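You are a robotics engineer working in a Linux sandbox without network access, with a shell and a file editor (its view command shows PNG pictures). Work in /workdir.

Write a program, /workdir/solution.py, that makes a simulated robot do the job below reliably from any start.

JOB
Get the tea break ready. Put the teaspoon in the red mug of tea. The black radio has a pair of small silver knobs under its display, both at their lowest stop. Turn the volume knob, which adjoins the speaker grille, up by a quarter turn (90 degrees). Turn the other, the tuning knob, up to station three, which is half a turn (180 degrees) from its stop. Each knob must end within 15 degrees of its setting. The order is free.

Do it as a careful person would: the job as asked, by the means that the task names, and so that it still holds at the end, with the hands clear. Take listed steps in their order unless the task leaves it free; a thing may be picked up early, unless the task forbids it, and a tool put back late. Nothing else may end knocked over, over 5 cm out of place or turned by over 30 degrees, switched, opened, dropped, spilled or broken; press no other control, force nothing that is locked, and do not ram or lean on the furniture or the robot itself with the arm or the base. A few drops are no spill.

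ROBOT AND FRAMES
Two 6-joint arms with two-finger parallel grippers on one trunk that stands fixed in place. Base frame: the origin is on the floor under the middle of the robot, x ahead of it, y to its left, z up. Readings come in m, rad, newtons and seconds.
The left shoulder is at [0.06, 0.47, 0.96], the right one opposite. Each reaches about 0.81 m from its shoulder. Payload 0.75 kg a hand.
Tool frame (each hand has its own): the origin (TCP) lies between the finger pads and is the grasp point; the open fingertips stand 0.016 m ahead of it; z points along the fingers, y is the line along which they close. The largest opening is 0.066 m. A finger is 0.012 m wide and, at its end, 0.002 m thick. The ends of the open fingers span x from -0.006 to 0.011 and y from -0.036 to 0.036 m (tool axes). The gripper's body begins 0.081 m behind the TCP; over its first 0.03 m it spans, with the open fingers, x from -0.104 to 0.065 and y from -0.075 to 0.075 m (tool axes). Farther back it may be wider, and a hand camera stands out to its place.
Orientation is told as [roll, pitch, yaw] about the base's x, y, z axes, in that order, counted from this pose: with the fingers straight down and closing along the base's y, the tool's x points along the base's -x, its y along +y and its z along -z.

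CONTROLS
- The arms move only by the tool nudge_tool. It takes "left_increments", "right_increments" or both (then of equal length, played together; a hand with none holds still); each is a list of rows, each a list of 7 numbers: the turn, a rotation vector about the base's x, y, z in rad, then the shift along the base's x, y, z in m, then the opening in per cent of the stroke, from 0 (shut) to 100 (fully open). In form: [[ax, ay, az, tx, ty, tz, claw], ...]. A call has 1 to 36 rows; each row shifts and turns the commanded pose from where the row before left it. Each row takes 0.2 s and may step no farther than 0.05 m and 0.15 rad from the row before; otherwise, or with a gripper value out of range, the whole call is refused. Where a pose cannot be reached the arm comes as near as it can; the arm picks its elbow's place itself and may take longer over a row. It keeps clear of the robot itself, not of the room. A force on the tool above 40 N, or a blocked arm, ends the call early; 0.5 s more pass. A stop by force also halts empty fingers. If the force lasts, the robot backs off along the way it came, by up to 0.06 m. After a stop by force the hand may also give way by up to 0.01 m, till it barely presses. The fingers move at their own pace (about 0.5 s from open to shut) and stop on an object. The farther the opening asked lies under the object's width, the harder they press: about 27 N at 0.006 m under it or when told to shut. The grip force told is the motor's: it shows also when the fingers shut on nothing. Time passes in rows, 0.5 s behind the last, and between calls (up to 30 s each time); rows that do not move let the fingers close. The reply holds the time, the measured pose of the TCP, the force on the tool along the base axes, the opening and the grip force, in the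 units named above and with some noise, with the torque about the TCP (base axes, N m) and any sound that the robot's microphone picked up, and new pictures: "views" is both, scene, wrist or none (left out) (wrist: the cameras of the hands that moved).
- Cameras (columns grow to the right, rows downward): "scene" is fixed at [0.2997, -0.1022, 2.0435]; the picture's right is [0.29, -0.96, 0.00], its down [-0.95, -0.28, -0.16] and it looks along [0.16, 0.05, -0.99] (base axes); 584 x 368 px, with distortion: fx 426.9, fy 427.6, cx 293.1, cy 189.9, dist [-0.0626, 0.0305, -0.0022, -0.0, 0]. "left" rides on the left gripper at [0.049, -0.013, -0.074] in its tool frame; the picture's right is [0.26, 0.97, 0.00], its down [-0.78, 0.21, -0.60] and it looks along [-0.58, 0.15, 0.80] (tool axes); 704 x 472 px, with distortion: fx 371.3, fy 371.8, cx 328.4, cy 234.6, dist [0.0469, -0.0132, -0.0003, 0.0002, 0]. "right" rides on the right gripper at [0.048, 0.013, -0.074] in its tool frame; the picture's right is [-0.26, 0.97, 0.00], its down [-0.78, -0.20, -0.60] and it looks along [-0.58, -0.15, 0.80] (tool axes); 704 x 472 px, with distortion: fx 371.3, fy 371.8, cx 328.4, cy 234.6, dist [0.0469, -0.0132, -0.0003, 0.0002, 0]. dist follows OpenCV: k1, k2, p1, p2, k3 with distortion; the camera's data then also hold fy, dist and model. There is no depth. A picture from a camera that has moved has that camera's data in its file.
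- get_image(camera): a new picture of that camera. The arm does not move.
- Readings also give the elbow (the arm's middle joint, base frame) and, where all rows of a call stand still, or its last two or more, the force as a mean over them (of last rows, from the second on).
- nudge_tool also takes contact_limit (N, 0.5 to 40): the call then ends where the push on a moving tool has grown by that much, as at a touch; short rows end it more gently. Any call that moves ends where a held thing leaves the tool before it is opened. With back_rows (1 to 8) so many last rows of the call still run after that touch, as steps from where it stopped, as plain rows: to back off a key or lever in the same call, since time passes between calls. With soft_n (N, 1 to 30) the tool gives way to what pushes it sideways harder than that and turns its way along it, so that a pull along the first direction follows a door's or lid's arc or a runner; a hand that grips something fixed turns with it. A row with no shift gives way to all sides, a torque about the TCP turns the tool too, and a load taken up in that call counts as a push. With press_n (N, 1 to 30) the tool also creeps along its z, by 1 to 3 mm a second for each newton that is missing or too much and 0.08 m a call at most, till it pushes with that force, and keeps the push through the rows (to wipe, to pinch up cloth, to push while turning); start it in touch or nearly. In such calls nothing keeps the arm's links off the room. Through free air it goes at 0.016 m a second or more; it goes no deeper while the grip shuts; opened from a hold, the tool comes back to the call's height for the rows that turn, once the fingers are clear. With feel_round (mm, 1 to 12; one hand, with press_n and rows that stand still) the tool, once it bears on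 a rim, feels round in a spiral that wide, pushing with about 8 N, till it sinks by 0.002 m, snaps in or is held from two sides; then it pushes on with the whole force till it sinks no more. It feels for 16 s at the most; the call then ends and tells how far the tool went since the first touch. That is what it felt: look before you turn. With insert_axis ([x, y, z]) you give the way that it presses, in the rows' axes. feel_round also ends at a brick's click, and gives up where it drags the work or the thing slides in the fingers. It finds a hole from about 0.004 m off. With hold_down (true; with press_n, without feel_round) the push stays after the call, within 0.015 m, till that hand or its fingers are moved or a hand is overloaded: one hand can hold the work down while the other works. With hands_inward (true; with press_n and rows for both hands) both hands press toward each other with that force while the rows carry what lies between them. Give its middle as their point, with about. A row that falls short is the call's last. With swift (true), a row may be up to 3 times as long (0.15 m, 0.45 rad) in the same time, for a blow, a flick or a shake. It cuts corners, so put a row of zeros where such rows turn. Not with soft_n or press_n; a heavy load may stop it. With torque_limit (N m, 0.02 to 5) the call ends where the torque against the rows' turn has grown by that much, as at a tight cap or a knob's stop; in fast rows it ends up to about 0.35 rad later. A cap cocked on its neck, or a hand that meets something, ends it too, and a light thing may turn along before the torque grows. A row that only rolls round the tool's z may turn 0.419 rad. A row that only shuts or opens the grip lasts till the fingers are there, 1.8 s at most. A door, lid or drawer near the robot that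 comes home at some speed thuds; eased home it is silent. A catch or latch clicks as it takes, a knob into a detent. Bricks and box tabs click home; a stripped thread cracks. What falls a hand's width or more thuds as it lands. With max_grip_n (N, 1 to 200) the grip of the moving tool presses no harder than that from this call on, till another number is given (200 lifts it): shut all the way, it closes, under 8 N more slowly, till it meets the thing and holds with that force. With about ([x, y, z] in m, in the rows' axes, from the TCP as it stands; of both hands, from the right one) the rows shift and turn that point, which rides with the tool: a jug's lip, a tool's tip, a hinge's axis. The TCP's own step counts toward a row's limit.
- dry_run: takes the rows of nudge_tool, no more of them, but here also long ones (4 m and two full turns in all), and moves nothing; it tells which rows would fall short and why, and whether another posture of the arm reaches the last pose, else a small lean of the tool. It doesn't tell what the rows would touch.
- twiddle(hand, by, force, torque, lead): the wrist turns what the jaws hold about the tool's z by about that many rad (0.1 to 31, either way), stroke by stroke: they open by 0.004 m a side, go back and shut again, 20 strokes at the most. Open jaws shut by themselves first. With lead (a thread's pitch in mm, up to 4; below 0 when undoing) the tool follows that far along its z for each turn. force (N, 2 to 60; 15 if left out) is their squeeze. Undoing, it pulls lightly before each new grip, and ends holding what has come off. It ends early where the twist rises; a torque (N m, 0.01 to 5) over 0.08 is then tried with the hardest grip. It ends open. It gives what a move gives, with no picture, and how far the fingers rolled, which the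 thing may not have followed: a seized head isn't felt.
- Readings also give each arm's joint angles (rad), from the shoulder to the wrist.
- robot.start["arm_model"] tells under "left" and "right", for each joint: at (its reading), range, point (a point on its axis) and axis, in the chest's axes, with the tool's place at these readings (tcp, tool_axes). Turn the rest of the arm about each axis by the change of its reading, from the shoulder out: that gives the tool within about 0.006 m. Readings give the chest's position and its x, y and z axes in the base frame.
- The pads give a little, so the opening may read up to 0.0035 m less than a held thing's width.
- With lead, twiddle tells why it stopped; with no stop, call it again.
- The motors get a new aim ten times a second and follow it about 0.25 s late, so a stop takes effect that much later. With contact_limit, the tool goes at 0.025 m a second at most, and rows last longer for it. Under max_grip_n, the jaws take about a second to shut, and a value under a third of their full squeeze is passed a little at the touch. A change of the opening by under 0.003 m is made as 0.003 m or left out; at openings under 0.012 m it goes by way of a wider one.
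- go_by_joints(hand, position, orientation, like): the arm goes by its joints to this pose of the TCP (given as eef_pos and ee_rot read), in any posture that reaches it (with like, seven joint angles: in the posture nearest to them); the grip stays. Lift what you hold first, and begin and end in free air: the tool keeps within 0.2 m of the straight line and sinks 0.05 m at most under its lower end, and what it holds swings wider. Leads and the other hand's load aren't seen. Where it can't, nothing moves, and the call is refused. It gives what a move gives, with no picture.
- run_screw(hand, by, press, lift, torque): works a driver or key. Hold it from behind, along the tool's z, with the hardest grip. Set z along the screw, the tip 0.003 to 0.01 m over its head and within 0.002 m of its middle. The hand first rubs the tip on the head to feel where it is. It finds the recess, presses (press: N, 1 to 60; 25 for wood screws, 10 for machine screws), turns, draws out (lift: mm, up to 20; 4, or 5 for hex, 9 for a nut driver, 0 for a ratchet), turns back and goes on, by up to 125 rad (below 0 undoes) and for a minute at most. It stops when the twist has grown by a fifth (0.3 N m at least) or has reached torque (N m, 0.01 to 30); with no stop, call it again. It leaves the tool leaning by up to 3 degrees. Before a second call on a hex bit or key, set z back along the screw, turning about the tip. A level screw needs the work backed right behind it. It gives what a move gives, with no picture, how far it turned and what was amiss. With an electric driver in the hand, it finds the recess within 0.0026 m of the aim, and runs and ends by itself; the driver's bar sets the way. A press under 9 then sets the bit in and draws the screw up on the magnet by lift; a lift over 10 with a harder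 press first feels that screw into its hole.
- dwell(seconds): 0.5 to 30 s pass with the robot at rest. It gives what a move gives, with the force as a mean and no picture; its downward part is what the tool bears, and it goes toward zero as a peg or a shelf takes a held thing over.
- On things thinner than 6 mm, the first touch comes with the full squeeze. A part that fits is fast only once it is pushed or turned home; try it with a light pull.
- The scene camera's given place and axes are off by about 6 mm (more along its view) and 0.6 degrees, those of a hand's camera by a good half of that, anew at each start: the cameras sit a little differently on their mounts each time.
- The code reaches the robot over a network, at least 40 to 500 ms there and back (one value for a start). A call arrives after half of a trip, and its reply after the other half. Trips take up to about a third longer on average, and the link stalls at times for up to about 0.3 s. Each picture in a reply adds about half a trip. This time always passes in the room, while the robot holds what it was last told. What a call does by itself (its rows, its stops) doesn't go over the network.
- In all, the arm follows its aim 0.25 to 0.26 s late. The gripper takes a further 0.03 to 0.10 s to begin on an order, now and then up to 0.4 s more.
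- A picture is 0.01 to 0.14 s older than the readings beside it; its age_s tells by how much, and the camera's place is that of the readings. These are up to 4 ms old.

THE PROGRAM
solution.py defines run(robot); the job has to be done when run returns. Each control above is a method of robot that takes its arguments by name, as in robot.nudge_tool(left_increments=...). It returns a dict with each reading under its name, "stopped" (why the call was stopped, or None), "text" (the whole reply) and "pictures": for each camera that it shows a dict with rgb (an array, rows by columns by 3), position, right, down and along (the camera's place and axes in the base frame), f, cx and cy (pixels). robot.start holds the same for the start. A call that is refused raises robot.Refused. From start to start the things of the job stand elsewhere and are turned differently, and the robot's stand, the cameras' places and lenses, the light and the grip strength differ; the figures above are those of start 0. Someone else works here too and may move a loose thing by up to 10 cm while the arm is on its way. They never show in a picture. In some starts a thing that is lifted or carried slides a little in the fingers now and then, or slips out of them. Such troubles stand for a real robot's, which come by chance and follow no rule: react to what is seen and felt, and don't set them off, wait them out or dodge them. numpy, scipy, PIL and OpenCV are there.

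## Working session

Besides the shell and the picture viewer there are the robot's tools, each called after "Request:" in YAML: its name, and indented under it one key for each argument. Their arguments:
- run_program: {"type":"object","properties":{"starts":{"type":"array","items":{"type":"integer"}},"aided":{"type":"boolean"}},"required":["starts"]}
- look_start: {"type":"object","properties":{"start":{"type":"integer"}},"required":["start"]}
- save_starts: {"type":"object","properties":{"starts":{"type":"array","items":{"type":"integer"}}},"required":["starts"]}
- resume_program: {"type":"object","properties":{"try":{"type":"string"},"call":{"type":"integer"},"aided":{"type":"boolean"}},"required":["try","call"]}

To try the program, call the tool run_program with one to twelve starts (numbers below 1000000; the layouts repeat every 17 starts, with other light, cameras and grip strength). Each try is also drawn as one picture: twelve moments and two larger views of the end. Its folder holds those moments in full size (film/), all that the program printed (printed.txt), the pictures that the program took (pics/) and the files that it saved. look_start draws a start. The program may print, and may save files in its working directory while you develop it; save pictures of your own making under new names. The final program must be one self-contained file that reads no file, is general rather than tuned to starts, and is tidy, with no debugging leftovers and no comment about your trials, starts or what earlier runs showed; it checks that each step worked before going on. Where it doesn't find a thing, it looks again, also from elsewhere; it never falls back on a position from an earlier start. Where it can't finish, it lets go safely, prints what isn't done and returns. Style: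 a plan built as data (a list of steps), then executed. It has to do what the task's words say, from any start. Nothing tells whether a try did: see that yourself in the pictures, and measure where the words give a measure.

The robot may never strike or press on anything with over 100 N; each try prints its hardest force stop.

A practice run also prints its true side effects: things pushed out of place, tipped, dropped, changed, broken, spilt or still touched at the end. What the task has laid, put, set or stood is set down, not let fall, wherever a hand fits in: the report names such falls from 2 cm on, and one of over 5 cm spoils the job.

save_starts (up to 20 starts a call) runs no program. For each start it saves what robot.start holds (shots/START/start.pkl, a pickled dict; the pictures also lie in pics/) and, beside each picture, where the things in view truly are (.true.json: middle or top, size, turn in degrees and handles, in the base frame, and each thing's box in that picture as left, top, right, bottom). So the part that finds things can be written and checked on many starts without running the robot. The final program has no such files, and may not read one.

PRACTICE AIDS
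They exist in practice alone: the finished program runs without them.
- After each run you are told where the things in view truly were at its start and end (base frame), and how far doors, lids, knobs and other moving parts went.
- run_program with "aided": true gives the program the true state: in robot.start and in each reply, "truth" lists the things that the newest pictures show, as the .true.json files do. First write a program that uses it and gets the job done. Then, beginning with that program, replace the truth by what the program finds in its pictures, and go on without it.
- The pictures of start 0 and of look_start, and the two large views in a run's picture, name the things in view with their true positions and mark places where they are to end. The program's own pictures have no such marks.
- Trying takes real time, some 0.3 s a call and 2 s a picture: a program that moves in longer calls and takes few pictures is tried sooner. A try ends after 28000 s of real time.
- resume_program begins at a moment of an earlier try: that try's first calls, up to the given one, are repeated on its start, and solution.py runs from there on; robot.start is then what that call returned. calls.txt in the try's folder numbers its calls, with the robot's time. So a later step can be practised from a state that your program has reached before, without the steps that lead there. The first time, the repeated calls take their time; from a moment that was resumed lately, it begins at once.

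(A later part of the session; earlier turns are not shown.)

```bash
cd /workdir && sed -n 1,450p solution.py
```

```text
"""Tea break: stand the teaspoon in the red mug, and set the radio's two knobs.

Lengths are in metres and angles in radians, in the robot's base frame unless a
name says otherwise. An orientation is a matrix whose columns are a frame's axes.
"""
from collections import namedtuple
from functools import partial
from itertools import product

import cv2
import numpy as np
from scipy import ndimage
from scipy.optimize import least_squares
from scipy.spatial import KDTree
from scipy.spatial.transform import Rotation

X, Y, Z = np.eye(3)
DEG = np.pi / 180
COUNTER = 0.91                      # height of the counter's top


class Trouble(Exception):
    """A step didn't work out."""


# ---------------------------------------------------------------- geometry

Pose = namedtuple("Pose", "pos rot")


def turn(vector):
    """The matrix of a rotation vector."""
    return cv2.Rodrigues(np.asarray(vector, float))[0]


def turn_between(start, end):
    """The rotation vector that takes one orientation to another."""
    return Rotation.from_matrix(end @ start.T).as_rotvec()


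def unit(vector):
    return vector / np.linalg.norm(vector, axis=-1, keepdims=True)


def wrap(angle):
    return (angle + np.pi) % (2 * np.pi) - np.pi


def heading(angle):
    return np.array([np.cos(angle), np.sin(angle), 0.0])


def place(pose, points):
    """Points of a frame, told in the base frame. The pose may be a stack of poses."""
    origin = pose.pos[:, None] if pose.pos.ndim > 1 else pose.pos
    return origin + np.asarray(points) @ np.swapaxes(pose.rot, -1, -2)


def within(pose, points):
    """Points of the base frame, told in a frame. The pose may be a stack of poses."""
    origin = pose.pos[:, None] if pose.pos.ndim > 1 else pose.pos
    return (np.asarray(points) - origin) @ pose.rot


def shifted(pose, shift):
    return Pose(pose.pos + shift, pose.rot)


def between(start, end, part):
    """The pose that lies this part of the straight way from start to end."""
    return Pose(start.pos + part * (end.pos - start.pos),
                turn(part * turn_between(start.rot, end.rot)) @ start.rot)


def polyline(corners, pieces):
    """The line through these corners, each stretch cut into short segments."""
    corners = np.asarray(corners, float)
    parts = np.linspace(0.08, 0.92, pieces + 1)[:, None]
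    points = corners[:-1, None] + parts * np.diff(corners, axis=0)[:, None]
    return np.stack([points[:, :-1], points[:, 1:]], axis=2).reshape(-1, 2, 3)


def circle(centre, first, second, radius, pieces):
    """A circle as short segments, running from the first axis to the second."""
    angles = np.linspace(0, 2 * np.pi, pieces + 1)[:, None]
    points = centre + radius * (np.cos(angles) * first + np.sin(angles) * second)
    return np.stack([points[:-1], points[1:]], axis=1)


# ---------------------------------------------------------------- pictures

class View:
    """A picture together with its camera."""

    def __init__(self, picture):
        self.rgb = cv2.GaussianBlur(np.asarray(picture["rgb"], np.float32), (0, 0), 0.8)
        self.grey = self.rgb.mean(axis=2)
        self.camera = Pose(np.array(picture["position"], float),
                           np.column_stack([picture[k] for k in ("right", "down", "along")]))
        self.focal = np.array([picture["f"], picture.get("fy", picture["f"])], float)
        self.centre = np.array([picture["cx"], picture["cy"]], float)
        self.dist = np.array(picture.get("dist", np.zeros(5)), float)
        self.clear = np.ones(self.grey.shape, np.float32)     # 0 where the fingers hide the room

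    def project(self, points):
        local = within(self.camera, points)
        flat = local[..., :2] / np.maximum(local[..., 2:], 1e-3)
        u, v = flat[..., 0], flat[..., 1]
        k1, k2, p1, p2, k3 = self.dist
        r2 = np.minimum(u * u + v * v, 1.8)
        gain = 1 + r2 * (k1 + r2 * (k2 + r2 * k3))
        bent = np.stack([u * gain + 2 * p1 * u * v + p2 * (r2 + 2 * u * u),
                         v * gain + 2 * p2 * u * v + p1 * (r2 + 2 * v * v)], axis=-1)
        return bent * self.focal + self.centre

    def rays(self, pixels):
        flat = (np.asarray(pixels, float).reshape(-1, 1, 2) - self.centre) / self.focal
        flat = cv2.undistortPoints(flat, np.eye(3), self.dist).reshape(-1, 2)
        rays = np.column_stack([flat, np.ones(len(flat))]) @ self.camera.rot.T
        return unit(rays).reshape(*np.shape(pixels)[:-1], 3)

    def on_level(self, pixels, height):
        """Where these pixels' rays meet a level plane."""
        rays = self.rays(pixels)
        return self.camera.pos + rays * (height - self.camera.pos[2]) / rays[..., 2:]

    def sees(self, pixels):
        return sample(self.clear, pixels, cv2.BORDER_CONSTANT) > 0.99


def sample(image, pixels, outside=cv2.BORDER_REPLICATE):
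    """The image's values at these pixels."""
    spots = np.clip(pixels, -9, 9999).astype(np.float32).reshape(-1, 2)
    block = np.resize(spots, (len(spots) // 512 + 1, 512, 2))
    values = cv2.remap(image, block, None, cv2.INTER_LINEAR, borderMode=outside)
    return values.reshape(-1, *image.shape[2:])[:len(spots)].reshape(np.shape(pixels)[:-1] + image.shape[2:])


def likeness(image, valid, pattern):
    """The correlation of a pattern with each place of an image, over the valid pixels alone."""
    valid, pattern = valid.astype(np.float32), pattern.astype(np.float32)
    image, ones = (image - image.mean()).astype(np.float32) * valid, np.ones_like(pattern)

    def total(values, weights):
        return cv2.matchTemplate(values, weights, cv2.TM_CCORR)

    count = np.maximum(total(valid, ones), 1)
    seen, meant = total(image, ones), total(valid, pattern)
    both = total(image, pattern) - seen * meant / count
    seen_spread = total(image ** 2, ones) - seen ** 2 / count + 0.002 * pattern.size
    meant_spread = total(valid, pattern ** 2) - meant ** 2 / count + 0.002 * pattern.size
    return both / np.sqrt(np.abs(seen_spread * meant_spread)) * np.sqrt(count / pattern.size)


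def edge_marks(view, segments):
    """The segments' middles in the picture, and the normals to their right."""
    ends = view.project(segments)
    along = unit(ends[:, 1] - ends[:, 0] + 1e-9)
    return ends.mean(axis=1), np.column_stack([-along[:, 1], along[:, 0]])


def brighter(image):
    """A measure of edges: how much brighter the image is on a line's right than on its left."""
    return lambda spots, step: sample(image, spots + step) - sample(image, spots - step)


def differing(image):
    """A measure of edges: how much a colour image differs between a line's two sides."""
    return lambda spots, step: np.sqrt((brighter(image)(spots, step) ** 2).mean(axis=-1))


def by_parts(measures, lengths):
    """A measure of edges that has another measure for each part of an outline."""
    cuts = np.cumsum(lengths)[:-1]
    return lambda spots, step: np.concatenate([
        measure(*part) for measure, *part in zip(measures, np.split(spots, cuts), np.split(step, cuts))])


def search_outline(view, edge, outline, guesses, reach, strong):
    """Slide each guess's outline over the picture; give the best guess and its shift in pixels.

    An outline is a set of short segments; edge measures the picture across them, and
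    counts in full from the value strong on.
    """
    steps = np.arange(-reach, reach + 1, 2.0)
    shifts = np.stack(np.meshgrid(steps, steps), axis=-1).reshape(-1, 2)
    best = (-np.inf, None, None)
    for guess in guesses:
        middles, normals = edge_marks(view, outline(guess))
        spots = middles[:, None] + shifts
        scores = (np.tanh(edge(spots, 2 * normals[:, None]) / strong) * view.sees(spots)).sum(axis=0)
        if scores.max() > best[0]:
            best = (scores.max(), guess, shifts[scores.argmax()])
    return best[1:]


Fit = namedtuple("Fit", "value seen matched")


def fit_outline(view, edge, outline, guess, spread, least, reaches=(6, 4, 2.5, 2.5), shift=0, slack=1.5):
    """Adjust an outline's parameters till it lies on the picture's edges.

    spread is how far each parameter may be from the guess, least the weakest edge
    that counts. The result tells which segments are in sight, and which of them lie
    within slack pixels of an edge.
    """
    value = guess = np.array(guess, float)
    for reach in reaches:
        middles, normals = edge_marks(view, outline(value))
        middles, shift = middles + shift, 0
        offsets = np.arange(-reach, reach + 0.01, 0.25)
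        spots = middles[:, None] + offsets[:, None] * normals[:, None]
        rise = edge(spots, normals[:, None])
        found = spots[np.arange(len(spots)), rise.argmax(axis=1)]
        seen = view.sees(spots).all(axis=1)
        usable = seen & (rise.max(axis=1) > least)

        def misses(trial):
            return ((view.project(outline(trial)).mean(axis=1) - found) * normals).sum(axis=1)

        def costs(scaled):
            miss = misses(guess + scaled * spread)[usable]
            soft = 0.25 * reach
            return np.r_[np.sign(miss) * soft * np.sqrt(np.log1p((miss / soft) ** 2)), 0.7 * scaled]

        if usable.sum() < 8:
            return Fit(value, seen, np.zeros_like(seen))
        first = least_squares(lambda s: np.r_[misses(guess + s * spread)[usable], s],
                              (value - guess) / spread, loss="soft_l1", max_nfev=10).x
        value = guess + least_squares(costs, first, max_nfev=15).x * spread
    return Fit(value, seen, usable & (np.abs(misses(value)) < slack))


def share(fit, part=slice(None)):
    """The share of an outline's visible segments that lie on an edge."""
    return fit.matched[part].sum() / max(fit.seen[part].sum(), 1)


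# ---------------------------------------------------------------- arms

STROKE = 0.066                      # widest opening of a gripper
TIP = np.array([0.004, 0.0, 0.016])  # middle between the fingertips, in the tool frame
FINGERS_DOWN = np.diag([-1.0, 1.0, -1.0])
JOINT_PLAY = np.array([1.5, 19.0, 4.0, 1.5, 2.0, 2.0]) * 1e-3   # how far friction lets a joint lag
LAG_TRUST = np.array([0.6, 1.0, 0.7, 0.5, 0.5, 0.5])            # how much one move tells of the lag
LEAST_BEND = 0.45                   # of the elbow: a straighter arm can't be steered finely
LEAST_WRIST_BEND = 0.2


class Arm:
    """The kinematics of one arm."""

    def __init__(self, start, side):
        model = start["arm_model"][side]
        chest = Pose(np.array(start["chest position"]), np.array(start["chest axes"]).T)
        self.used = [i for i, axis in enumerate(model["axis"]) if np.linalg.norm(axis) > 0.5]
        self.home = np.array(model["at"])[self.used]
        self.low, self.high = np.array(model["range"])[self.used].T
        self.points = place(chest, model["point"])[self.used]
        self.axes = unit(np.array(model["axis"])[self.used]) @ chest.rot.T
        axes = Rotation.from_matrix(chest.rot @ np.array(model["tool_axes"]).T).as_matrix()
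        self.tool = Pose(place(chest, model["tcp"]), axes)
        self.upright = self.chain(np.zeros(6))

    def chain(self, joints):
        """The tool's pose, and a point on each joint's axis with that axis."""
        rot, pos, points, axes = np.eye(3), np.zeros(3), [], []
        for point, axis, angle in zip(self.points, self.axes, joints - self.home):
            points.append(rot @ point + pos)
            axes.append(rot @ axis)
            rot = rot @ turn(axis * angle)
            pos = points[-1] - rot @ point
        return Pose(rot @ self.tool.pos + pos, rot @ self.tool.rot), np.array(points), np.array(axes)

    def pose(self, joints):
        return self.chain(joints)[0]

    def steer(self, joints, goal, weight):
        """The error of the tool's pose, and how each joint moves the tool. Turns count by weight."""
        pose, points, axes = self.chain(joints)
        error = np.r_[goal.pos - pose.pos, weight * turn_between(pose.rot, goal.rot)]
        return error, np.vstack([np.cross(axes, pose.pos - points).T, weight * axes.T])

    def postures(self, goals):
        """The joint angles for many poses at once, with the elbow up; out of reach, it is straight."""
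        tool, (_, shoulder, elbow, _, wrist, _), axes = self.upright
        upper, fore = np.linalg.norm(elbow - shoulder), np.linalg.norm(wrist - elbow)
        crank = np.arcsin((elbow - shoulder)[0] / upper)
        x, y, z = (goals.pos - np.linalg.norm(tool.pos - wrist) * goals.rot[..., 2] - shoulder).T
        bend = np.arccos(np.clip((x * x + y * y + z * z - upper ** 2 - fore ** 2) / (2 * upper * fore), -1, 1))
        lean = np.arctan2(np.hypot(x, y), z) - np.arctan2(fore * np.sin(bend), upper + fore * np.cos(bend))
        forearm = Rotation.from_euler("ZY", np.stack([np.arctan2(y, x), lean + bend], axis=-1))
        wrist_angles = (forearm.inv() * Rotation.from_matrix(goals.rot)).as_euler("ZYZ").T
        return np.stack([np.arctan2(y, x), lean - crank, bend + crank, *wrist_angles], axis=-1) * axes.sum(axis=1)

    def solve(self, goal, near=None):
        """The joint angles for a pose that lie next to the given ones; None if there are none."""
        joints = self.postures(goal) if near is None else np.array(near, float)
        for _ in range(40):
            error, jacobian = self.steer(joints, goal, 0.2)
            if np.linalg.norm(error) < 2e-5:
                return joints
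            step = jacobian.T @ np.linalg.solve(jacobian @ jacobian.T + 2e-6 * np.eye(6), error)
            joints = joints + step * min(1.0, 0.3 / np.abs(step).max())
            joints[2] = max(joints[2], 0.22)
        return None

    def room(self, joints):
        """How far postures are from the nearest joint limit, and from a straight elbow or wrist."""
        limits = np.minimum(joints - self.low, self.high - joints).min(axis=-1)
        return np.minimum(limits, np.minimum(joints[..., 2] - LEAST_BEND, joints[..., 4] - LEAST_WRIST_BEND))


def finger_outline(opening):
    """The edges of both fingers near their tips, as the hand's camera sees them (tool frame)."""
    pad = opening / 2 - 0.0002
    upper = [[0.0134, pad + 0.0141, -0.009], [0.0089, pad + 0.0023, 0.016]]
    lower = [[0.0089, pad, 0.016], [-0.0008, pad, 0.016], [-0.0106, pad + 0.0027, -0.009]]
    finger = np.vstack([polyline(upper, 14), polyline(lower[:2], 6), polyline(lower[1:], 14)])
    return np.vstack([finger, (finger * [1, -1, 1])[:, ::-1]])


def finger_cover(view, tool, opening):
    """Mark the part of a hand camera's picture that the fingers hide."""
    pad = opening / 2 - 0.001
    finger = np.array([[0.0100, pad, 0.017], [0.0100, pad + 0.004, 0.017], [-0.0018, pad, 0.017],
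                       [0.0190, pad + 0.026, -0.030], [-0.0200, pad + 0.003, -0.030],
                       [0.0240, pad + 0.045, -0.045], [-0.0330, pad + 0.002, -0.060],
                       [0.0290, pad + 0.002, -0.036], [0.0200, pad + 0.060, -0.066]])
    for side in (1, -1):
        corners = np.clip(view.project(place(tool, finger * [1, side, 1])), -4000, 4000)
        cv2.fillConvexPoly(view.clear, cv2.convexHull(corners.astype(np.int32)), 0)


class Hand:
    """One arm with its gripper and camera.

    The joints come to rest behind their command, by an amount that depends on the way
    they last moved. The hand keeps track of that lag and aims past a goal by as much.
    """

    def __init__(self, robot, side):
        self.robot, self.side = robot, side
        self.arm = Arm(robot.start, side)
        self.joints = np.array(robot.start[side + "_joint angles"])[self.arm.used]
        self.read(robot.start)
        self.aim = self.joints.copy()           # the commanded joint angles
        self.sag = np.zeros(6)                  # the middle of each joint's lag
        self.opening = self.width               # the commanded opening
        self.camera_shift = None                # error of the camera's mount, in the tool frame

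    def read(self, reply):
        angles = Rotation.from_euler("xyz", reply[self.side + "_ee_rot"])
        self.pose = Pose(np.array(reply[self.side + "_eef_pos"]), angles.as_matrix() @ FINGERS_DOWN)
        self.width = reply[self.side + "_grip_width"]
        self.force = np.array(reply[self.side + "_contact_force"])
        told = np.array(reply[self.side + "_joint angles"])[self.arm.used]
        solved = self.arm.solve(self.pose, told)
        self.joints = told if solved is None or np.abs(solved - told).max() > 0.02 else solved

    def steps(self, start, end):
        """The tool's turn and shift from one posture to the next, halved till each part fits in a row."""
        a, b = self.arm.pose(start), self.arm.pose(end)
        turned, shift = turn_between(a.rot, b.rot), b.pos - a.pos
        if np.linalg.norm(turned) < 0.145 and np.linalg.norm(shift) < 0.048:
            return [np.r_[turned, shift].tolist()]
        return self.steps(start, (start + end) / 2) + self.steps((start + end) / 2, end)

    def send(self, aims, rest=1, **limits):
        """Command these joint angles row by row. Tell whether all rows ran."""
        claw = float(np.clip(100 * self.opening / STROKE, 0, 100))
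        steps = [step for start, end in zip([self.aim, *aims], aims) for step in self.steps(start, end)]
        rows = [step + [claw] for step in steps + [[0.0] * 6] * rest]
        for first in range(0, len(rows), 36):
            reply = self.robot.nudge_tool(**{self.side + "_increments": rows[first:first + 36]}, **limits)
            self.read(reply)
            if reply["stopped"] or "out of reach" in reply["text"]:
                self.aim = self.joints - self.sag
                return False
        self.aim = np.array([self.aim, *aims][-1])
        return True

    def follow(self, postures, pace=0.025, **limits):
        """Go through these postures, at most pace metres a row. Tell whether the hand got through."""
        aims, aim, passed, ways = [], self.aim, self.joints, np.zeros(6)
        for posture in postures:
            moves = np.abs(posture - passed) > 0.0006
            ways = np.where(moves, np.sign(posture - passed), ways)
            goal = np.where(moves, posture - self.sag + ways * JOINT_PLAY, aim)
            goal = np.clip(goal, self.arm.low + 0.002, self.arm.high - 0.002)
            a, b = self.arm.pose(aim), self.arm.pose(goal)
            rows = max(np.linalg.norm(b.pos - a.pos) / pace, np.abs(goal - aim).max() / 0.12,
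                       np.linalg.norm(turn_between(a.rot, b.rot)) / 0.1, 0.5)
            aims += list(np.linspace(aim, goal, int(np.ceil(rows)) + 1)[1:])
            aim, passed = goal, np.where(moves, posture, passed)
        before = self.joints
        if not self.send(aims, **limits):
            return False
        lag = self.joints - self.aim
        sag = np.where(ways != 0, lag + ways * JOINT_PLAY, np.clip(self.sag, lag - JOINT_PLAY, lag + JOINT_PLAY))
        stuck = (ways != 0) & ((self.joints - before) * ways < 0.0004)
        self.sag += LAG_TRUST * (sag - self.sag) - 0.1 * stuck * ways * JOINT_PLAY
        return True

    def go_through(self, postures, pace=0.025, **limits):
        if not self.follow(postures, pace, **limits):
            raise Trouble(f"the {self.side} arm was stopped on its way")

    def straight_way(self, goal, start=None):
        """Postures along the straight way to a pose; None if the arm can't keep to it."""
        joints = self.joints if start is None else start
        origin = self.arm.pose(joints)
        count = max(np.linalg.norm(goal.pos - origin.pos) / 0.02,
                    np.linalg.norm(turn_between(origin.rot, goal.rot)) / 0.1, 1)
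        way = []
        for part in np.linspace(0, 1, int(np.ceil(count)) + 1)[1:]:
            joints = self.arm.solve(between(origin, goal, part), joints)
            if joints is None or (joints < self.arm.low).any() or (joints > self.arm.high).any():
                return None
            way.append(joints)
        return way

    def go(self, goal, pace=0.025):
        """Move straight to a pose."""
        way = self.straight_way(goal)
        if way is None:
            raise Trouble(f"the {self.side} arm can't reach a pose that it needs")
        self.go_through(way, pace)

    def swing_to(self, joints):
        """Go to a posture through free air. This also tells the arm its command anew."""
        goal = self.arm.pose(joints)
        like = np.zeros(7)
        like[self.arm.used] = joints
        angles = Rotation.from_matrix(goal.rot @ FINGERS_DOWN).as_euler("xyz")
        try:
            reply = self.robot.go_by_joints(hand=self.side, position=goal.pos.tolist(),
                                            orientation=angles.tolist(), like=like.tolist())
        except self.robot.Refused as refusal:
            raise Trouble(f"the {self.side} arm has no way to go: {refusal}") from None
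        ways = np.sign(joints - self.joints) * (np.abs(joints - self.joints) > 0.06)
        self.read(reply)
        self.aim = self.joints.copy() if reply["stopped"] else np.array(joints)
        self.sag = self.joints - self.aim + ways * JOINT_PLAY
        if reply["stopped"]:
            raise Trouble(f"the {self.side} arm was stopped on its way")

    def settle(self, goal, tolerance=0.001):
        """Correct what a move left over, to a tolerance along each of the tool's axes.
```

```bash
cd /workdir && sed -n 450,900p solution.py
```

```text
        The shoulder is the coarsest joint: it is spared where a slight tilt does as well.
        """
        weight = 0.012
        for _ in range(8):
            error, jacobian = self.arm.steer(self.joints, goal, weight)
            if (np.abs(error[:3] @ goal.rot) < tolerance).all() and np.linalg.norm(error[3:]) < weight * 3 * DEG:
                return
            for free in (np.arange(6) != 1, np.full(6, True)):
                damped = np.vstack([jacobian * free, 0.003 * np.eye(6)])
                step = np.linalg.lstsq(damped, np.r_[error, np.zeros(6)], rcond=None)[0]
                if np.linalg.norm(error - jacobian @ step) < weight * 2.5 * DEG:
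                    break
            self.go_through([self.joints + step], 0.01, rest=2)

    def touch_down(self, spot, depth):
        """Lower the hand step by step over a spot till it rests lightly on something; tell whether it does."""
        step, heights, pushes = 0.003, [self.pose.pos[2]] * 3, [self.force[2]] * 2
        for count in range(1, int(depth / step) + 2):
            shift = 0.4 * (spot - self.pose.pos) * [1, 1, 0] - step * Z
            before, aim = self.aim, self.arm.solve(shifted(self.arm.pose(self.aim), shift), self.aim)
            if aim is None or not self.send([aim]):
                raise Trouble(f"the {self.side} arm was stopped on its way down")
            heights.append(self.pose.pos[2])
            pushes.append(self.force[2])
            pushed = count > 1 and pushes[-1] > 10 and pushes[-1] - pushes[-3] > 6 and heights[-2] - heights[-1] < step / 2
            if pushed or count > 2 and heights[-4] - heights[-1] < step / 2:
                self.send([before])
                return True
        return False

    def withdraw(self):
        """Back off from whatever the hand is at, rise, and go to rest beside the work."""
        if self.pose.pos[2] < COUNTER + 0.2:
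            self.follow(self.straight_way(shifted(self.pose, -0.05 * self.pose.rot[:, 2])) or [])
            reach = np.linalg.norm((self.pose.pos - self.arm.upright[1][1])[:2])
            self.follow([self.joints - max(COUNTER + 0.25 - self.pose.pos[2], 0) / reach * (np.arange(6) == 1)], 0.04)
        rest = np.array([0.25, 0.53 if self.side == "left" else -0.53, COUNTER + 0.27])
        if np.linalg.norm(self.pose.pos - rest) > 0.03:
            self.swing_to(self.arm.solve(Pose(rest, turn(-Y * 10 * DEG) @ FINGERS_DOWN)))

    def rolled_from(self, pose):
        """How far the tool is turned round its own axis, from that pose."""
        return turn_between(pose.rot, self.pose.rot) @ self.pose.rot[:, 2]

    def eased(self):
        """The command with the strain taken off the shoulder, so that friction holds it where it is."""
        return np.where(np.arange(6) == 1, self.joints - self.sag, self.aim)

    def relax(self):
        """Take the strain off all joints, so that none creeps on."""
        self.send([self.joints - self.sag], rest=2)

    def swivel(self, angle):
        """Turn the first joint alone, to this angle."""
        self.go_through([np.r_[angle, self.joints[1:]]], 0.04)

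    def roll(self, angle):
        """Turn the wrist's last joint alone."""
        goal = self.eased()
        goal[5] = self.joints[5] + angle
        if not self.send(np.linspace(self.eased(), goal, int(abs(angle) / 0.1) + 2)):
            raise Trouble(f"the {self.side} wrist was stopped")

    def grip(self, opening, force=200):
        """Move the fingers alone; give the width at which they come to rest."""
        self.opening = opening
        self.send([self.eased()], rest=4, max_grip_n=force)
        return self.width

    def squeeze(self, opening):
        """Move the fingers alone, and keep the arm's push."""
        self.opening = opening
        self.send([], rest=6)
        return self.width

    def open(self):
        if self.width < STROKE - 0.002:
            self.grip(STROKE)

    def look(self, reply=None):
        """A picture of the hand's camera, with the camera's place corrected."""
        reply = reply or self.robot.get_image(camera=self.side)
        if self.side + "_eef_pos" in reply:
            self.read(reply)
        view = View(reply["pictures"][self.side])
        if self.camera_shift is None and self.width > 0.9 * STROKE:
            self.calibrate(view)
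        if self.camera_shift is not None:
            view.camera = shifted(view.camera, self.pose.rot @ self.camera_shift)
        finger_cover(view, self.pose, self.width)
        return view

    def calibrate(self, view):
        """Find where the camera sits on its mount, from where it sees the open fingers."""
        fingers = finger_outline(self.width)

        def outline(shift):
            return place(self.pose, fingers - shift)

        along = within(Pose(np.zeros(3), self.pose.rot), view.camera.rot[:, 2])
        guesses = [along * depth for depth in np.arange(-0.009, 0.01, 0.0015)]
        guess, shift = search_outline(view, brighter(view.grey), outline, guesses, 40, 25)
        fit = fit_outline(view, brighter(view.grey), outline, guess, np.full(3, 0.01), 5, shift=shift)
        half = len(fingers) // 2
        if min(share(fit, slice(half)), share(fit, slice(half, None))) > 0.6:
            self.camera_shift = fit.value


# ---------------------------------------------------------------- seeing the radio

# The radio's frame: its origin lies between the knobs' rims, x points into the radio, z up.
KNOB_PLACES = {"volume": np.array([0.0, 0.0235, 0.0]), "tuning": np.array([0.0, -0.0235, 0.0])}
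KNOB_RADIUS = 0.013
KNOB_HEIGHT = COUNTER + 0.056
POINTER_WIDTH = 0.0022
POINTER_HEIGHT = 0.0024             # over the knob's rim
PANEL = 0.014
DISPLAY = (-0.0273, 0.0273, 0.0483, 0.0698)     # from and to in y, then in z
GRILLE = (0.0561, 0.1884, -0.0276, 0.0818)


def panel_outline(box, pieces):
    right, left, low, high = box
    return polyline([[PANEL, y, z] for y, z in ((right, low), (left, low), (left, high), (right, high), (right, low))],
                    pieces)


RADIO_PARTS = {"volume": circle(KNOB_PLACES["volume"], Y, Z, KNOB_RADIUS, 40),
               "tuning": circle(KNOB_PLACES["tuning"], Y, Z, KNOB_RADIUS, 40),
               "grille": panel_outline(GRILLE, 16), "display": panel_outline(DISPLAY, 10)}
WHOLE_FRONT = ("volume", "tuning", "grille")


def guess_radios(view):
    """Places where the picture looks like the radio's dark front with its bright parts, best first."""
    cell = 0.003
    y, z = np.meshgrid(np.arange(-0.045, 0.115, cell), np.arange(-0.033, 0.09, cell))
    grille = (y > GRILLE[0]) & (z > GRILLE[2]) & (z < GRILLE[3])
    digits = (np.abs(y) < DISPLAY[1] - 0.004) & (z > DISPLAY[2] + 0.004) & (z < DISPLAY[3] - 0.004)
    knobs = np.hypot(np.abs(y) - KNOB_PLACES["volume"][1], z + 0.006) < KNOB_RADIUS
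    pattern = cv2.GaussianBlur((grille + digits + 0.7 * knobs).astype(np.float32), (0, 0), 1)
    corner = np.array([PANEL, y[0, 0], z[0, 0]])
    shade = np.log(cv2.GaussianBlur(view.grey, (0, 0), 1.5) + 15)
    found = []
    for distance in 0.11 * 1.08 ** np.arange(22):
        y, z = np.meshgrid(view.camera.pos[1] + np.arange(-0.5, 0.6, cell),
                           KNOB_HEIGHT + np.arange(-0.05 - 0.13 * distance, 0.11 + 0.13 * distance, cell))
        wall = np.stack([np.full(y.shape, view.camera.pos[0] + distance), y, z], axis=-1)
        pixels = view.project(wall)
        _, score, _, (column, row) = cv2.minMaxLoc(likeness(sample(shade, pixels), view.sees(pixels), pattern))
        found.append((score, wall[row, column] - corner))
    return [spot for score, spot in sorted(found, key=lambda f: -f[0])[:3] if score > 0.45]


def is_close(view, radio):
    """Whether the hand is so close that the knobs mirror it, and may look as dark as the panel."""
    return np.linalg.norm(radio.pos - view.camera.pos) < 0.115


def fit_radio(view, guesses, reach, spread, needed):
    """The radio's pose next to one of the guesses; None unless the needed parts show there.

    reach is how many pixels the guesses may be off, spread how far the pose may be changed.
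    """
    red, _, blue = np.moveaxis(view.rgb, 2, 0)
    knob_edge = differing(view.rgb) if is_close(view, guesses[0]) else brighter(view.grey)
    edges = {"volume": knob_edge, "tuning": knob_edge, "grille": brighter(view.grey),
             "display": brighter(100 * (red - blue) / (red + blue + 20))}
    edge = by_parts([edges[part] for part in needed], [len(RADIO_PARTS[part]) for part in needed])
    parts = np.vstack([RADIO_PARTS[part] for part in needed])
    near, shift = search_outline(view, edge, lambda pose: place(pose, parts), guesses, reach, 20)

    def pose_of(change):
        return Pose(near.pos + near.rot @ change[:3], turn(change[3:]) @ near.rot)

    fit = fit_outline(view, edge, lambda change: place(pose_of(change), parts), np.zeros(6),
                      np.array(spread), 3, (7, 5, 3, 2.5, 2.5), shift)
    owner = np.concatenate([[part] * len(RADIO_PARTS[part]) for part in needed])
    if all(share(fit, owner == part) > (0.4 if is_close(view, near) else 0.6) and fit.matched[owner == part].sum() >= 10
           for part in needed):
        return pose_of(fit.value)
    return None


def find_radio(view):
    """The radio's pose, looked for all over the picture; or None."""
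    for spot in guess_radios(view):
        guesses = [Pose(view.camera.pos + scale * (spot - view.camera.pos), turn([roll, 0, yaw]))
                   for scale in (0.95, 1, 1.05) for roll in (-0.07, 0, 0.07) for yaw in (-0.2, 0, 0.2)]
        radio = fit_radio(view, guesses, 12, [0.03] * 3 + [0.1] * 3, WHOLE_FRONT)
        if radio:
            return radio
    return None


def read_pointer(view, radio, knob):
    """How far a knob's pointer stands from straight up, clockwise; None if it doesn't show."""
    angles = np.arange(360)[:, None, None] * DEG
    outward, across = np.cos(angles) * Z - np.sin(angles) * Y, np.sin(angles) * Z + np.cos(angles) * Y
    line = KNOB_PLACES[knob] - POINTER_HEIGHT * X + np.linspace(0.0055, 0.0105, 9)[:, None] * outward

    def colours(offset):
        return sample(view.rgb, view.project(place(radio, line + offset * across)))

    def sharp_edge(side):
        inner, outer, beyond = (colours(side * (POINTER_WIDTH / 2 + step)) for step in (-3e-4, 3e-4, 9e-4))
        return np.linalg.norm(np.median(inner - 2 * outer + beyond, axis=1), axis=-1)

    if is_close(view, radio):           # in the hand's shade only the pointer's two edges show
        bar = np.sqrt(sharp_edge(-1) * sharp_edge(1))
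    else:
        bar = np.median((colours(0) - np.maximum(colours(-0.002), colours(0.002))).mean(axis=-1), axis=1)
    bar = ndimage.gaussian_filter1d(bar * view.sees(view.project(place(radio, line[:, 4]))), 2, mode="wrap")
    best = bar.argmax()
    rival = np.roll(bar, -best)[40:-40].max()
    return wrap((best - 135) * DEG) + 135 * DEG if bar[best] > max(2.5 * rival, 4) else None


# ---------------------------------------------------------------- working the radio

KNOB_TILT = 28 * DEG                # the hand comes from above, to clear the counter and what is on it
KNOB_IN_HAND = np.array([0.0025, 0.0, 0.0085])      # the middle of a held knob's rim, in the tool frame
KNOB_TOLERANCE = np.array([0.002, 0.0015, 0.0012])  # of that place
KNOB_OPENING = 0.037
KNOB_SQUEEZE = 12                   # newtons
KNOB_STROKE = 38 * DEG              # the most that one roll of the wrist turns a knob
KNOB_POSTURE = np.array([0.4, 0.6, 1.1, -0.7, 0.6, 0.8])


def facing(tilt, swing=0.0, yaw=0.0):
    """The tool pointing along x and tilted down, its camera underneath; swung round x, then round z."""
    return turn(Z * yaw) @ turn(X * swing) @ turn(Y * (tilt - np.pi / 2)) @ FINGERS_DOWN


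class Radio:
    """Finds the radio and sets its knobs, with one hand."""

    def __init__(self, hand):
        self.hand = hand
        self.pose = None
        self.angles = {}

    def at(self, point, rot):
        """A tool pose told in the radio's frame."""
        return Pose(place(self.pose, point), self.pose.rot @ rot)

    def hold(self, knob, swing, back=0.0):
        """The tool's pose for holding a knob, or so far back from there."""
        rot = facing(KNOB_TILT, swing)
        return self.at(KNOB_PLACES[knob] - rot @ (KNOB_IN_HAND + back * Z), rot)

    def best_swing(self, knob):
        """The side from which the arm comes at a knob with both elbow and wrist well bent."""
        def ease(swing):
            joints = self.hand.arm.solve(self.hold(knob, swing), KNOB_POSTURE)
            return -1 if joints is None else min(joints[2] - 0.35, joints[4], 0.42) - 0.05 * abs(swing - 0.1)
        return max(np.arange(-10, 21, 5) * DEG, key=ease)

    def find(self):
        """Look over the back of the counter till the radio shows, and read its knobs."""
        hand = self.hand
        for yaw, tilt in ((22, 52), (5, 52), (38, 52), (22, 65), (-12, 45), (55, 50), (-30, 50)):
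            spot = Pose(np.array([0.44, -0.29, COUNTER + 0.26]), facing(tilt * DEG, 0, yaw * DEG))
            hand.swing_to(hand.arm.solve(spot, KNOB_POSTURE))
            hand.open()
            self.pose = find_radio(hand.look())
            if self.pose is not None and self.read():
                return
        raise Trouble("the radio wasn't found")

    def read(self):
        """Measure the radio's pose and both knobs' angles, from where its whole front is in view."""
        for side, height, yaw in ((-0.02, 0.085, 18), (-0.03, 0.1, 10), (0.0, 0.095, 22)):
            self.hand.opening = STROKE
            self.hand.go(self.at([-0.125, side, height], facing(42 * DEG, 5 * DEG, yaw * DEG)))
            view = self.hand.look()
            seen = fit_radio(view, [self.pose], 60, [0.03] * 3 + [0.1] * 3, WHOLE_FRONT) or find_radio(view)
            if seen:
                self.pose = seen
                self.angles = {knob: read_pointer(view, seen, knob) for knob in KNOB_PLACES}
                if None not in self.angles.values():
                    return True
        return False

    def track(self, knobs, reach):
        """Correct the radio's pose from close by. Give the picture, or None if it didn't serve."""
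        view = self.hand.look()
        seen = fit_radio(view, [self.pose], reach, [reach * 1e-4, 0.01, 0.01, 0.02, 0.001, 0.001], [*knobs, "display"])
        self.pose = seen or self.pose
        return seen and view

    def reach_for(self, knob, swing):
        """Bring the open fingers round a knob."""
        hand = self.hand
        for side, height in ((0.003, 0.022), (0.008, 0.032), (-0.004, 0.027)):
            hand.go(self.at([-0.03, side, height], facing(32 * DEG, swing)), 0.015)
            if self.track(list(KNOB_PLACES), 60):
                break
        else:
            raise Trouble("the knobs couldn't be made out from close by")
        hand.opening = KNOB_OPENING
        for back in (0.019, 0.016, 0.016, 0.016):
            hand.go(self.hold(knob, swing, back), 0.012)
            self.track([knob], 36)
            if (np.abs(within(self.hold(knob, swing), hand.pose.pos)[:2]) < 0.003).all():
                break
        hand.go(self.hold(knob, swing, 0.003), 0.006)

    def stroke(self, knob, swing, angle):
        """Turn a knob by about this angle, with one roll of the wrist. Tell whether the fingers held it."""
        hand = self.hand
        roll = angle / np.cos(KNOB_TILT)
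        hold = self.hold(knob, swing)
        hand.roll(-roll / 2 - hand.rolled_from(hold))
        hand.settle(Pose(hold.pos, hold.rot @ turn(Z * -roll / 2)), KNOB_TOLERANCE)
        held = abs(hand.grip(0, KNOB_SQUEEZE) - 2 * KNOB_RADIUS) < 0.005
        if held:
            hand.roll(roll)
        hand.grip(KNOB_OPENING)
        hand.roll(-hand.rolled_from(hold))
        return held

    def turn_knob(self, knob, setting):
        """Go to a knob, turn it stroke by stroke as near to its setting as shows from there, and come away."""
        hand, swing, angle = self.hand, self.best_swing(knob), self.angles[knob]
        above = ([-0.04, 0.0, 0.075], facing(36 * DEG, swing))
        hand.go(self.at(*above))
        self.reach_for(knob, swing)
        self.track([knob], 24)
        for _ in range(9):
            missing = setting - angle
            if abs(missing) < 4 * DEG:
                break
            step = missing / np.ceil(abs(missing) / KNOB_STROKE)
            held = self.stroke(knob, swing, step)
            view = self.track([knob], 24)
            seen = view and read_pointer(view, self.pose, knob)
            if seen is not None and abs(seen - angle - step / 2) < abs(step) / 2 + 25 * DEG:
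                angle = seen
            elif held:
                angle += step
            else:
                break
        hand.go(self.hold(knob, swing, 0.022), 0.008)
        hand.go(self.at(*above))

    def let_go(self):
        """Free the fingers and come away; the radio is then looked for anew."""
        self.pose = None
        if self.hand.opening < KNOB_OPENING:
            self.hand.grip(KNOB_OPENING)
        self.hand.withdraw()

    def set_knob(self, knob, setting):
        """Turn a knob till a look from farther off shows it at its setting."""
        if self.pose is None:
            self.find()
        for _ in range(4):
            if abs(setting - self.angles[knob]) < 7 * DEG:
                return
            self.turn_knob(knob, setting)
            if not self.read():
                self.find()
        if abs(setting - self.angles[knob]) > 12 * DEG:
            raise Trouble(f"the {knob} knob stands at {self.angles[knob] / DEG:.0f} degrees")


# ---------------------------------------------------------------- seeing the spoon and the mugs

# The spoon's frame: its origin lies on the counter under its middle, x points to the bowl, z up.
SPOON_SIDE = np.array([[-70, 1.5, 2], [-68, 3.7, 2], [-63, 5, 2], [-48, 4.6, 2], [-19, 3.2, 7.5], [10, 1.9, 13],
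                       [21, 2.1, 12], [27, 5.2, 11], [31, 9.8, 10.5], [38, 13.5, 10.5], [47, 14.5, 10.5],
                       [56, 12.8, 10.5], [64, 8.7, 10.5], [68.5, 4.2, 10.5], [70, 1, 10.5]]) / 1000
BOWL_MIDDLE, BOWL_SIZE = np.array([0.047, 0.0, 0.0105]), np.array([0.023, 0.0145, 0.0105])
# Where a spoon leaves marks in a picture and where not: a weight, then millimetres along the spoon and beside it.
BOWL_STENCIL = [(0.65, range(32, 67, 5), (-3, 0, 3)), (-0.3, range(34, 67, 10), (-22, 22)), (-0.35, (76, 81), (-4, 0, 4)),
                (0.35, range(-15, 23, 5), (0,)), (-0.35, range(-15, 19, 11), (-11, 11))]
HANDLE_STENCILS = [[(1, range(first, first + 14, 2), (0,)), (-1, range(-68, -27, 5), (-16, 16))] for first in (-66, -52, -38)]
MUG_RADIUS, MUG_MOUTH, MUG_HEIGHT, MUG_DEPTH = 0.04, 0.0365, 0.095, 0.088
TIN_RADIUS, TIN_HEIGHT = 0.1, 0.09
BACK_ROW = 0.65                     # from this x on stand the appliances
CELL = 0.002                        # of pictures that are laid out on a level plane
WORK_AREA = (np.array([0.45, 0.1, COUNTER]), 0.36)     # its middle, and how far it reaches from there


def spoon_line(x):
    """Points on the spoon's middle line."""
    return np.stack([x, 0 * x, np.interp(x, SPOON_SIDE[:, 0], SPOON_SIDE[:, 2])], axis=-1)


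def spoon_outline(eye):
    """The spoon's outline as seen from this point: on the near side, the bowl's belly shows under its rim."""
    corners = np.vstack([SPOON_SIDE * [1, -1, 1], SPOON_SIDE[::-1], SPOON_SIDE[:1] * [1, -1, 1]])
    outline = np.vstack([polyline([a, b], int(np.linalg.norm(b - a) / 0.003) + 1) for a, b in zip(corners, corners[1:])])
    bowl = outline[..., 0] > 0.026
    sight, rim = unit((eye - BOWL_MIDDLE) / BOWL_SIZE), (outline[bowl] - BOWL_MIDDLE) / BOWL_SIZE
    belly = unit(unit(rim) * sight[2] - np.maximum(rim @ sight, 0)[:, None] * Z)
    outline[bowl] = BOWL_MIDDLE + BOWL_SIZE * belly * np.linalg.norm(rim, axis=1, keepdims=True)
    return outline


def level_grid(centre, span, cell):
    """A square of points round a centre. Its columns count along x, its rows along y."""
    steps = np.arange(-int(span / cell), int(span / cell) + 1) * cell
    return centre + steps[None, :, None] * X + steps[:, None, None] * Y


class TopView:
    """A picture laid out on a level plane, as if taken from straight above."""

    def __init__(self, view, centre, span):
        self.grid = level_grid(centre, span, CELL)
        pixels = view.project(self.grid)
        self.rgb, self.seen = sample(view.rgb, pixels), view.sees(pixels)
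        middle = self.seen & (np.linalg.norm(self.grid - centre, axis=2) < 0.2)
        self.counter = np.median(self.rgb[middle], axis=0) if middle.any() else np.zeros(3)
        self.rgb[~self.seen] = self.counter

    def like_counter(self, rgb):
        off = np.log((rgb + 20) / (self.counter + 20))
        light = off.mean(axis=2)
        return (np.linalg.norm(off - light[..., None], axis=2) < 0.13) & (light > -0.6) & (light < 0.45)

    def front_edge(self):
        """The x of the counter's front edge: the first long, straight border on the way to the robot."""
        shade, x = cv2.blur(np.log(self.rgb + 20), (5, 5)), self.grid[0, 3:-3, 0]
        steps, seen = np.linalg.norm(shade[:, 6:] - shade[:, :-6], axis=2), self.seen[:, 6:] & self.seen[:, :-6]
        border = np.array([np.percentile(step[rows], 30) if rows.any() else 0 for step, rows in zip(steps.T, seen.T)])
        border[x > WORK_AREA[0][0]] = 0
        peaks = (border == ndimage.maximum_filter1d(border, 9)) & (border >= min(0.13, border.max()))
        return x[peaks].max()

    def small_things(self):
        """From 0 to 1: how much each place stands out from a plain ground round it, above all from the counter."""
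        ground = cv2.medianBlur(np.clip(self.rgb, 0, 255).astype(np.uint8), 27).astype(np.float32)
        off = np.abs(np.log((self.rgb + 20) / (ground + 20))).mean(axis=2)
        return (np.tanh((off / 0.13) ** 2) * np.where(self.like_counter(ground), 1, 0.6) * self.seen).astype(np.float32)


def spoon_patterns(yaw):
    """Weights that tell how much the handle and the bowl of a spoon stand out from their surroundings."""
    x, y, _ = np.moveaxis(level_grid(np.zeros(3), 0.09, CELL) @ turn(Z * yaw), 2, 0)
    inside = np.abs(y) < np.interp(x, SPOON_SIDE[:, 0], np.maximum(SPOON_SIDE[:, 1], 0.0025), left=-1, right=-1)
    gap = ndimage.distance_transform_edt(~inside) * CELL
    border = (gap > 0.004) & (gap < 0.014)
    beyond = (np.abs(x) > 0.076) & (np.abs(x) < 0.09) & (np.abs(y) < 0.005)
    return [sum(weight * (zone & part) / (zone & part).sum() for zone, weight in ((inside, 1), (border, -0.8), (beyond, -0.4)))
            for part in (x < 0.02, x >= 0.02)]
```

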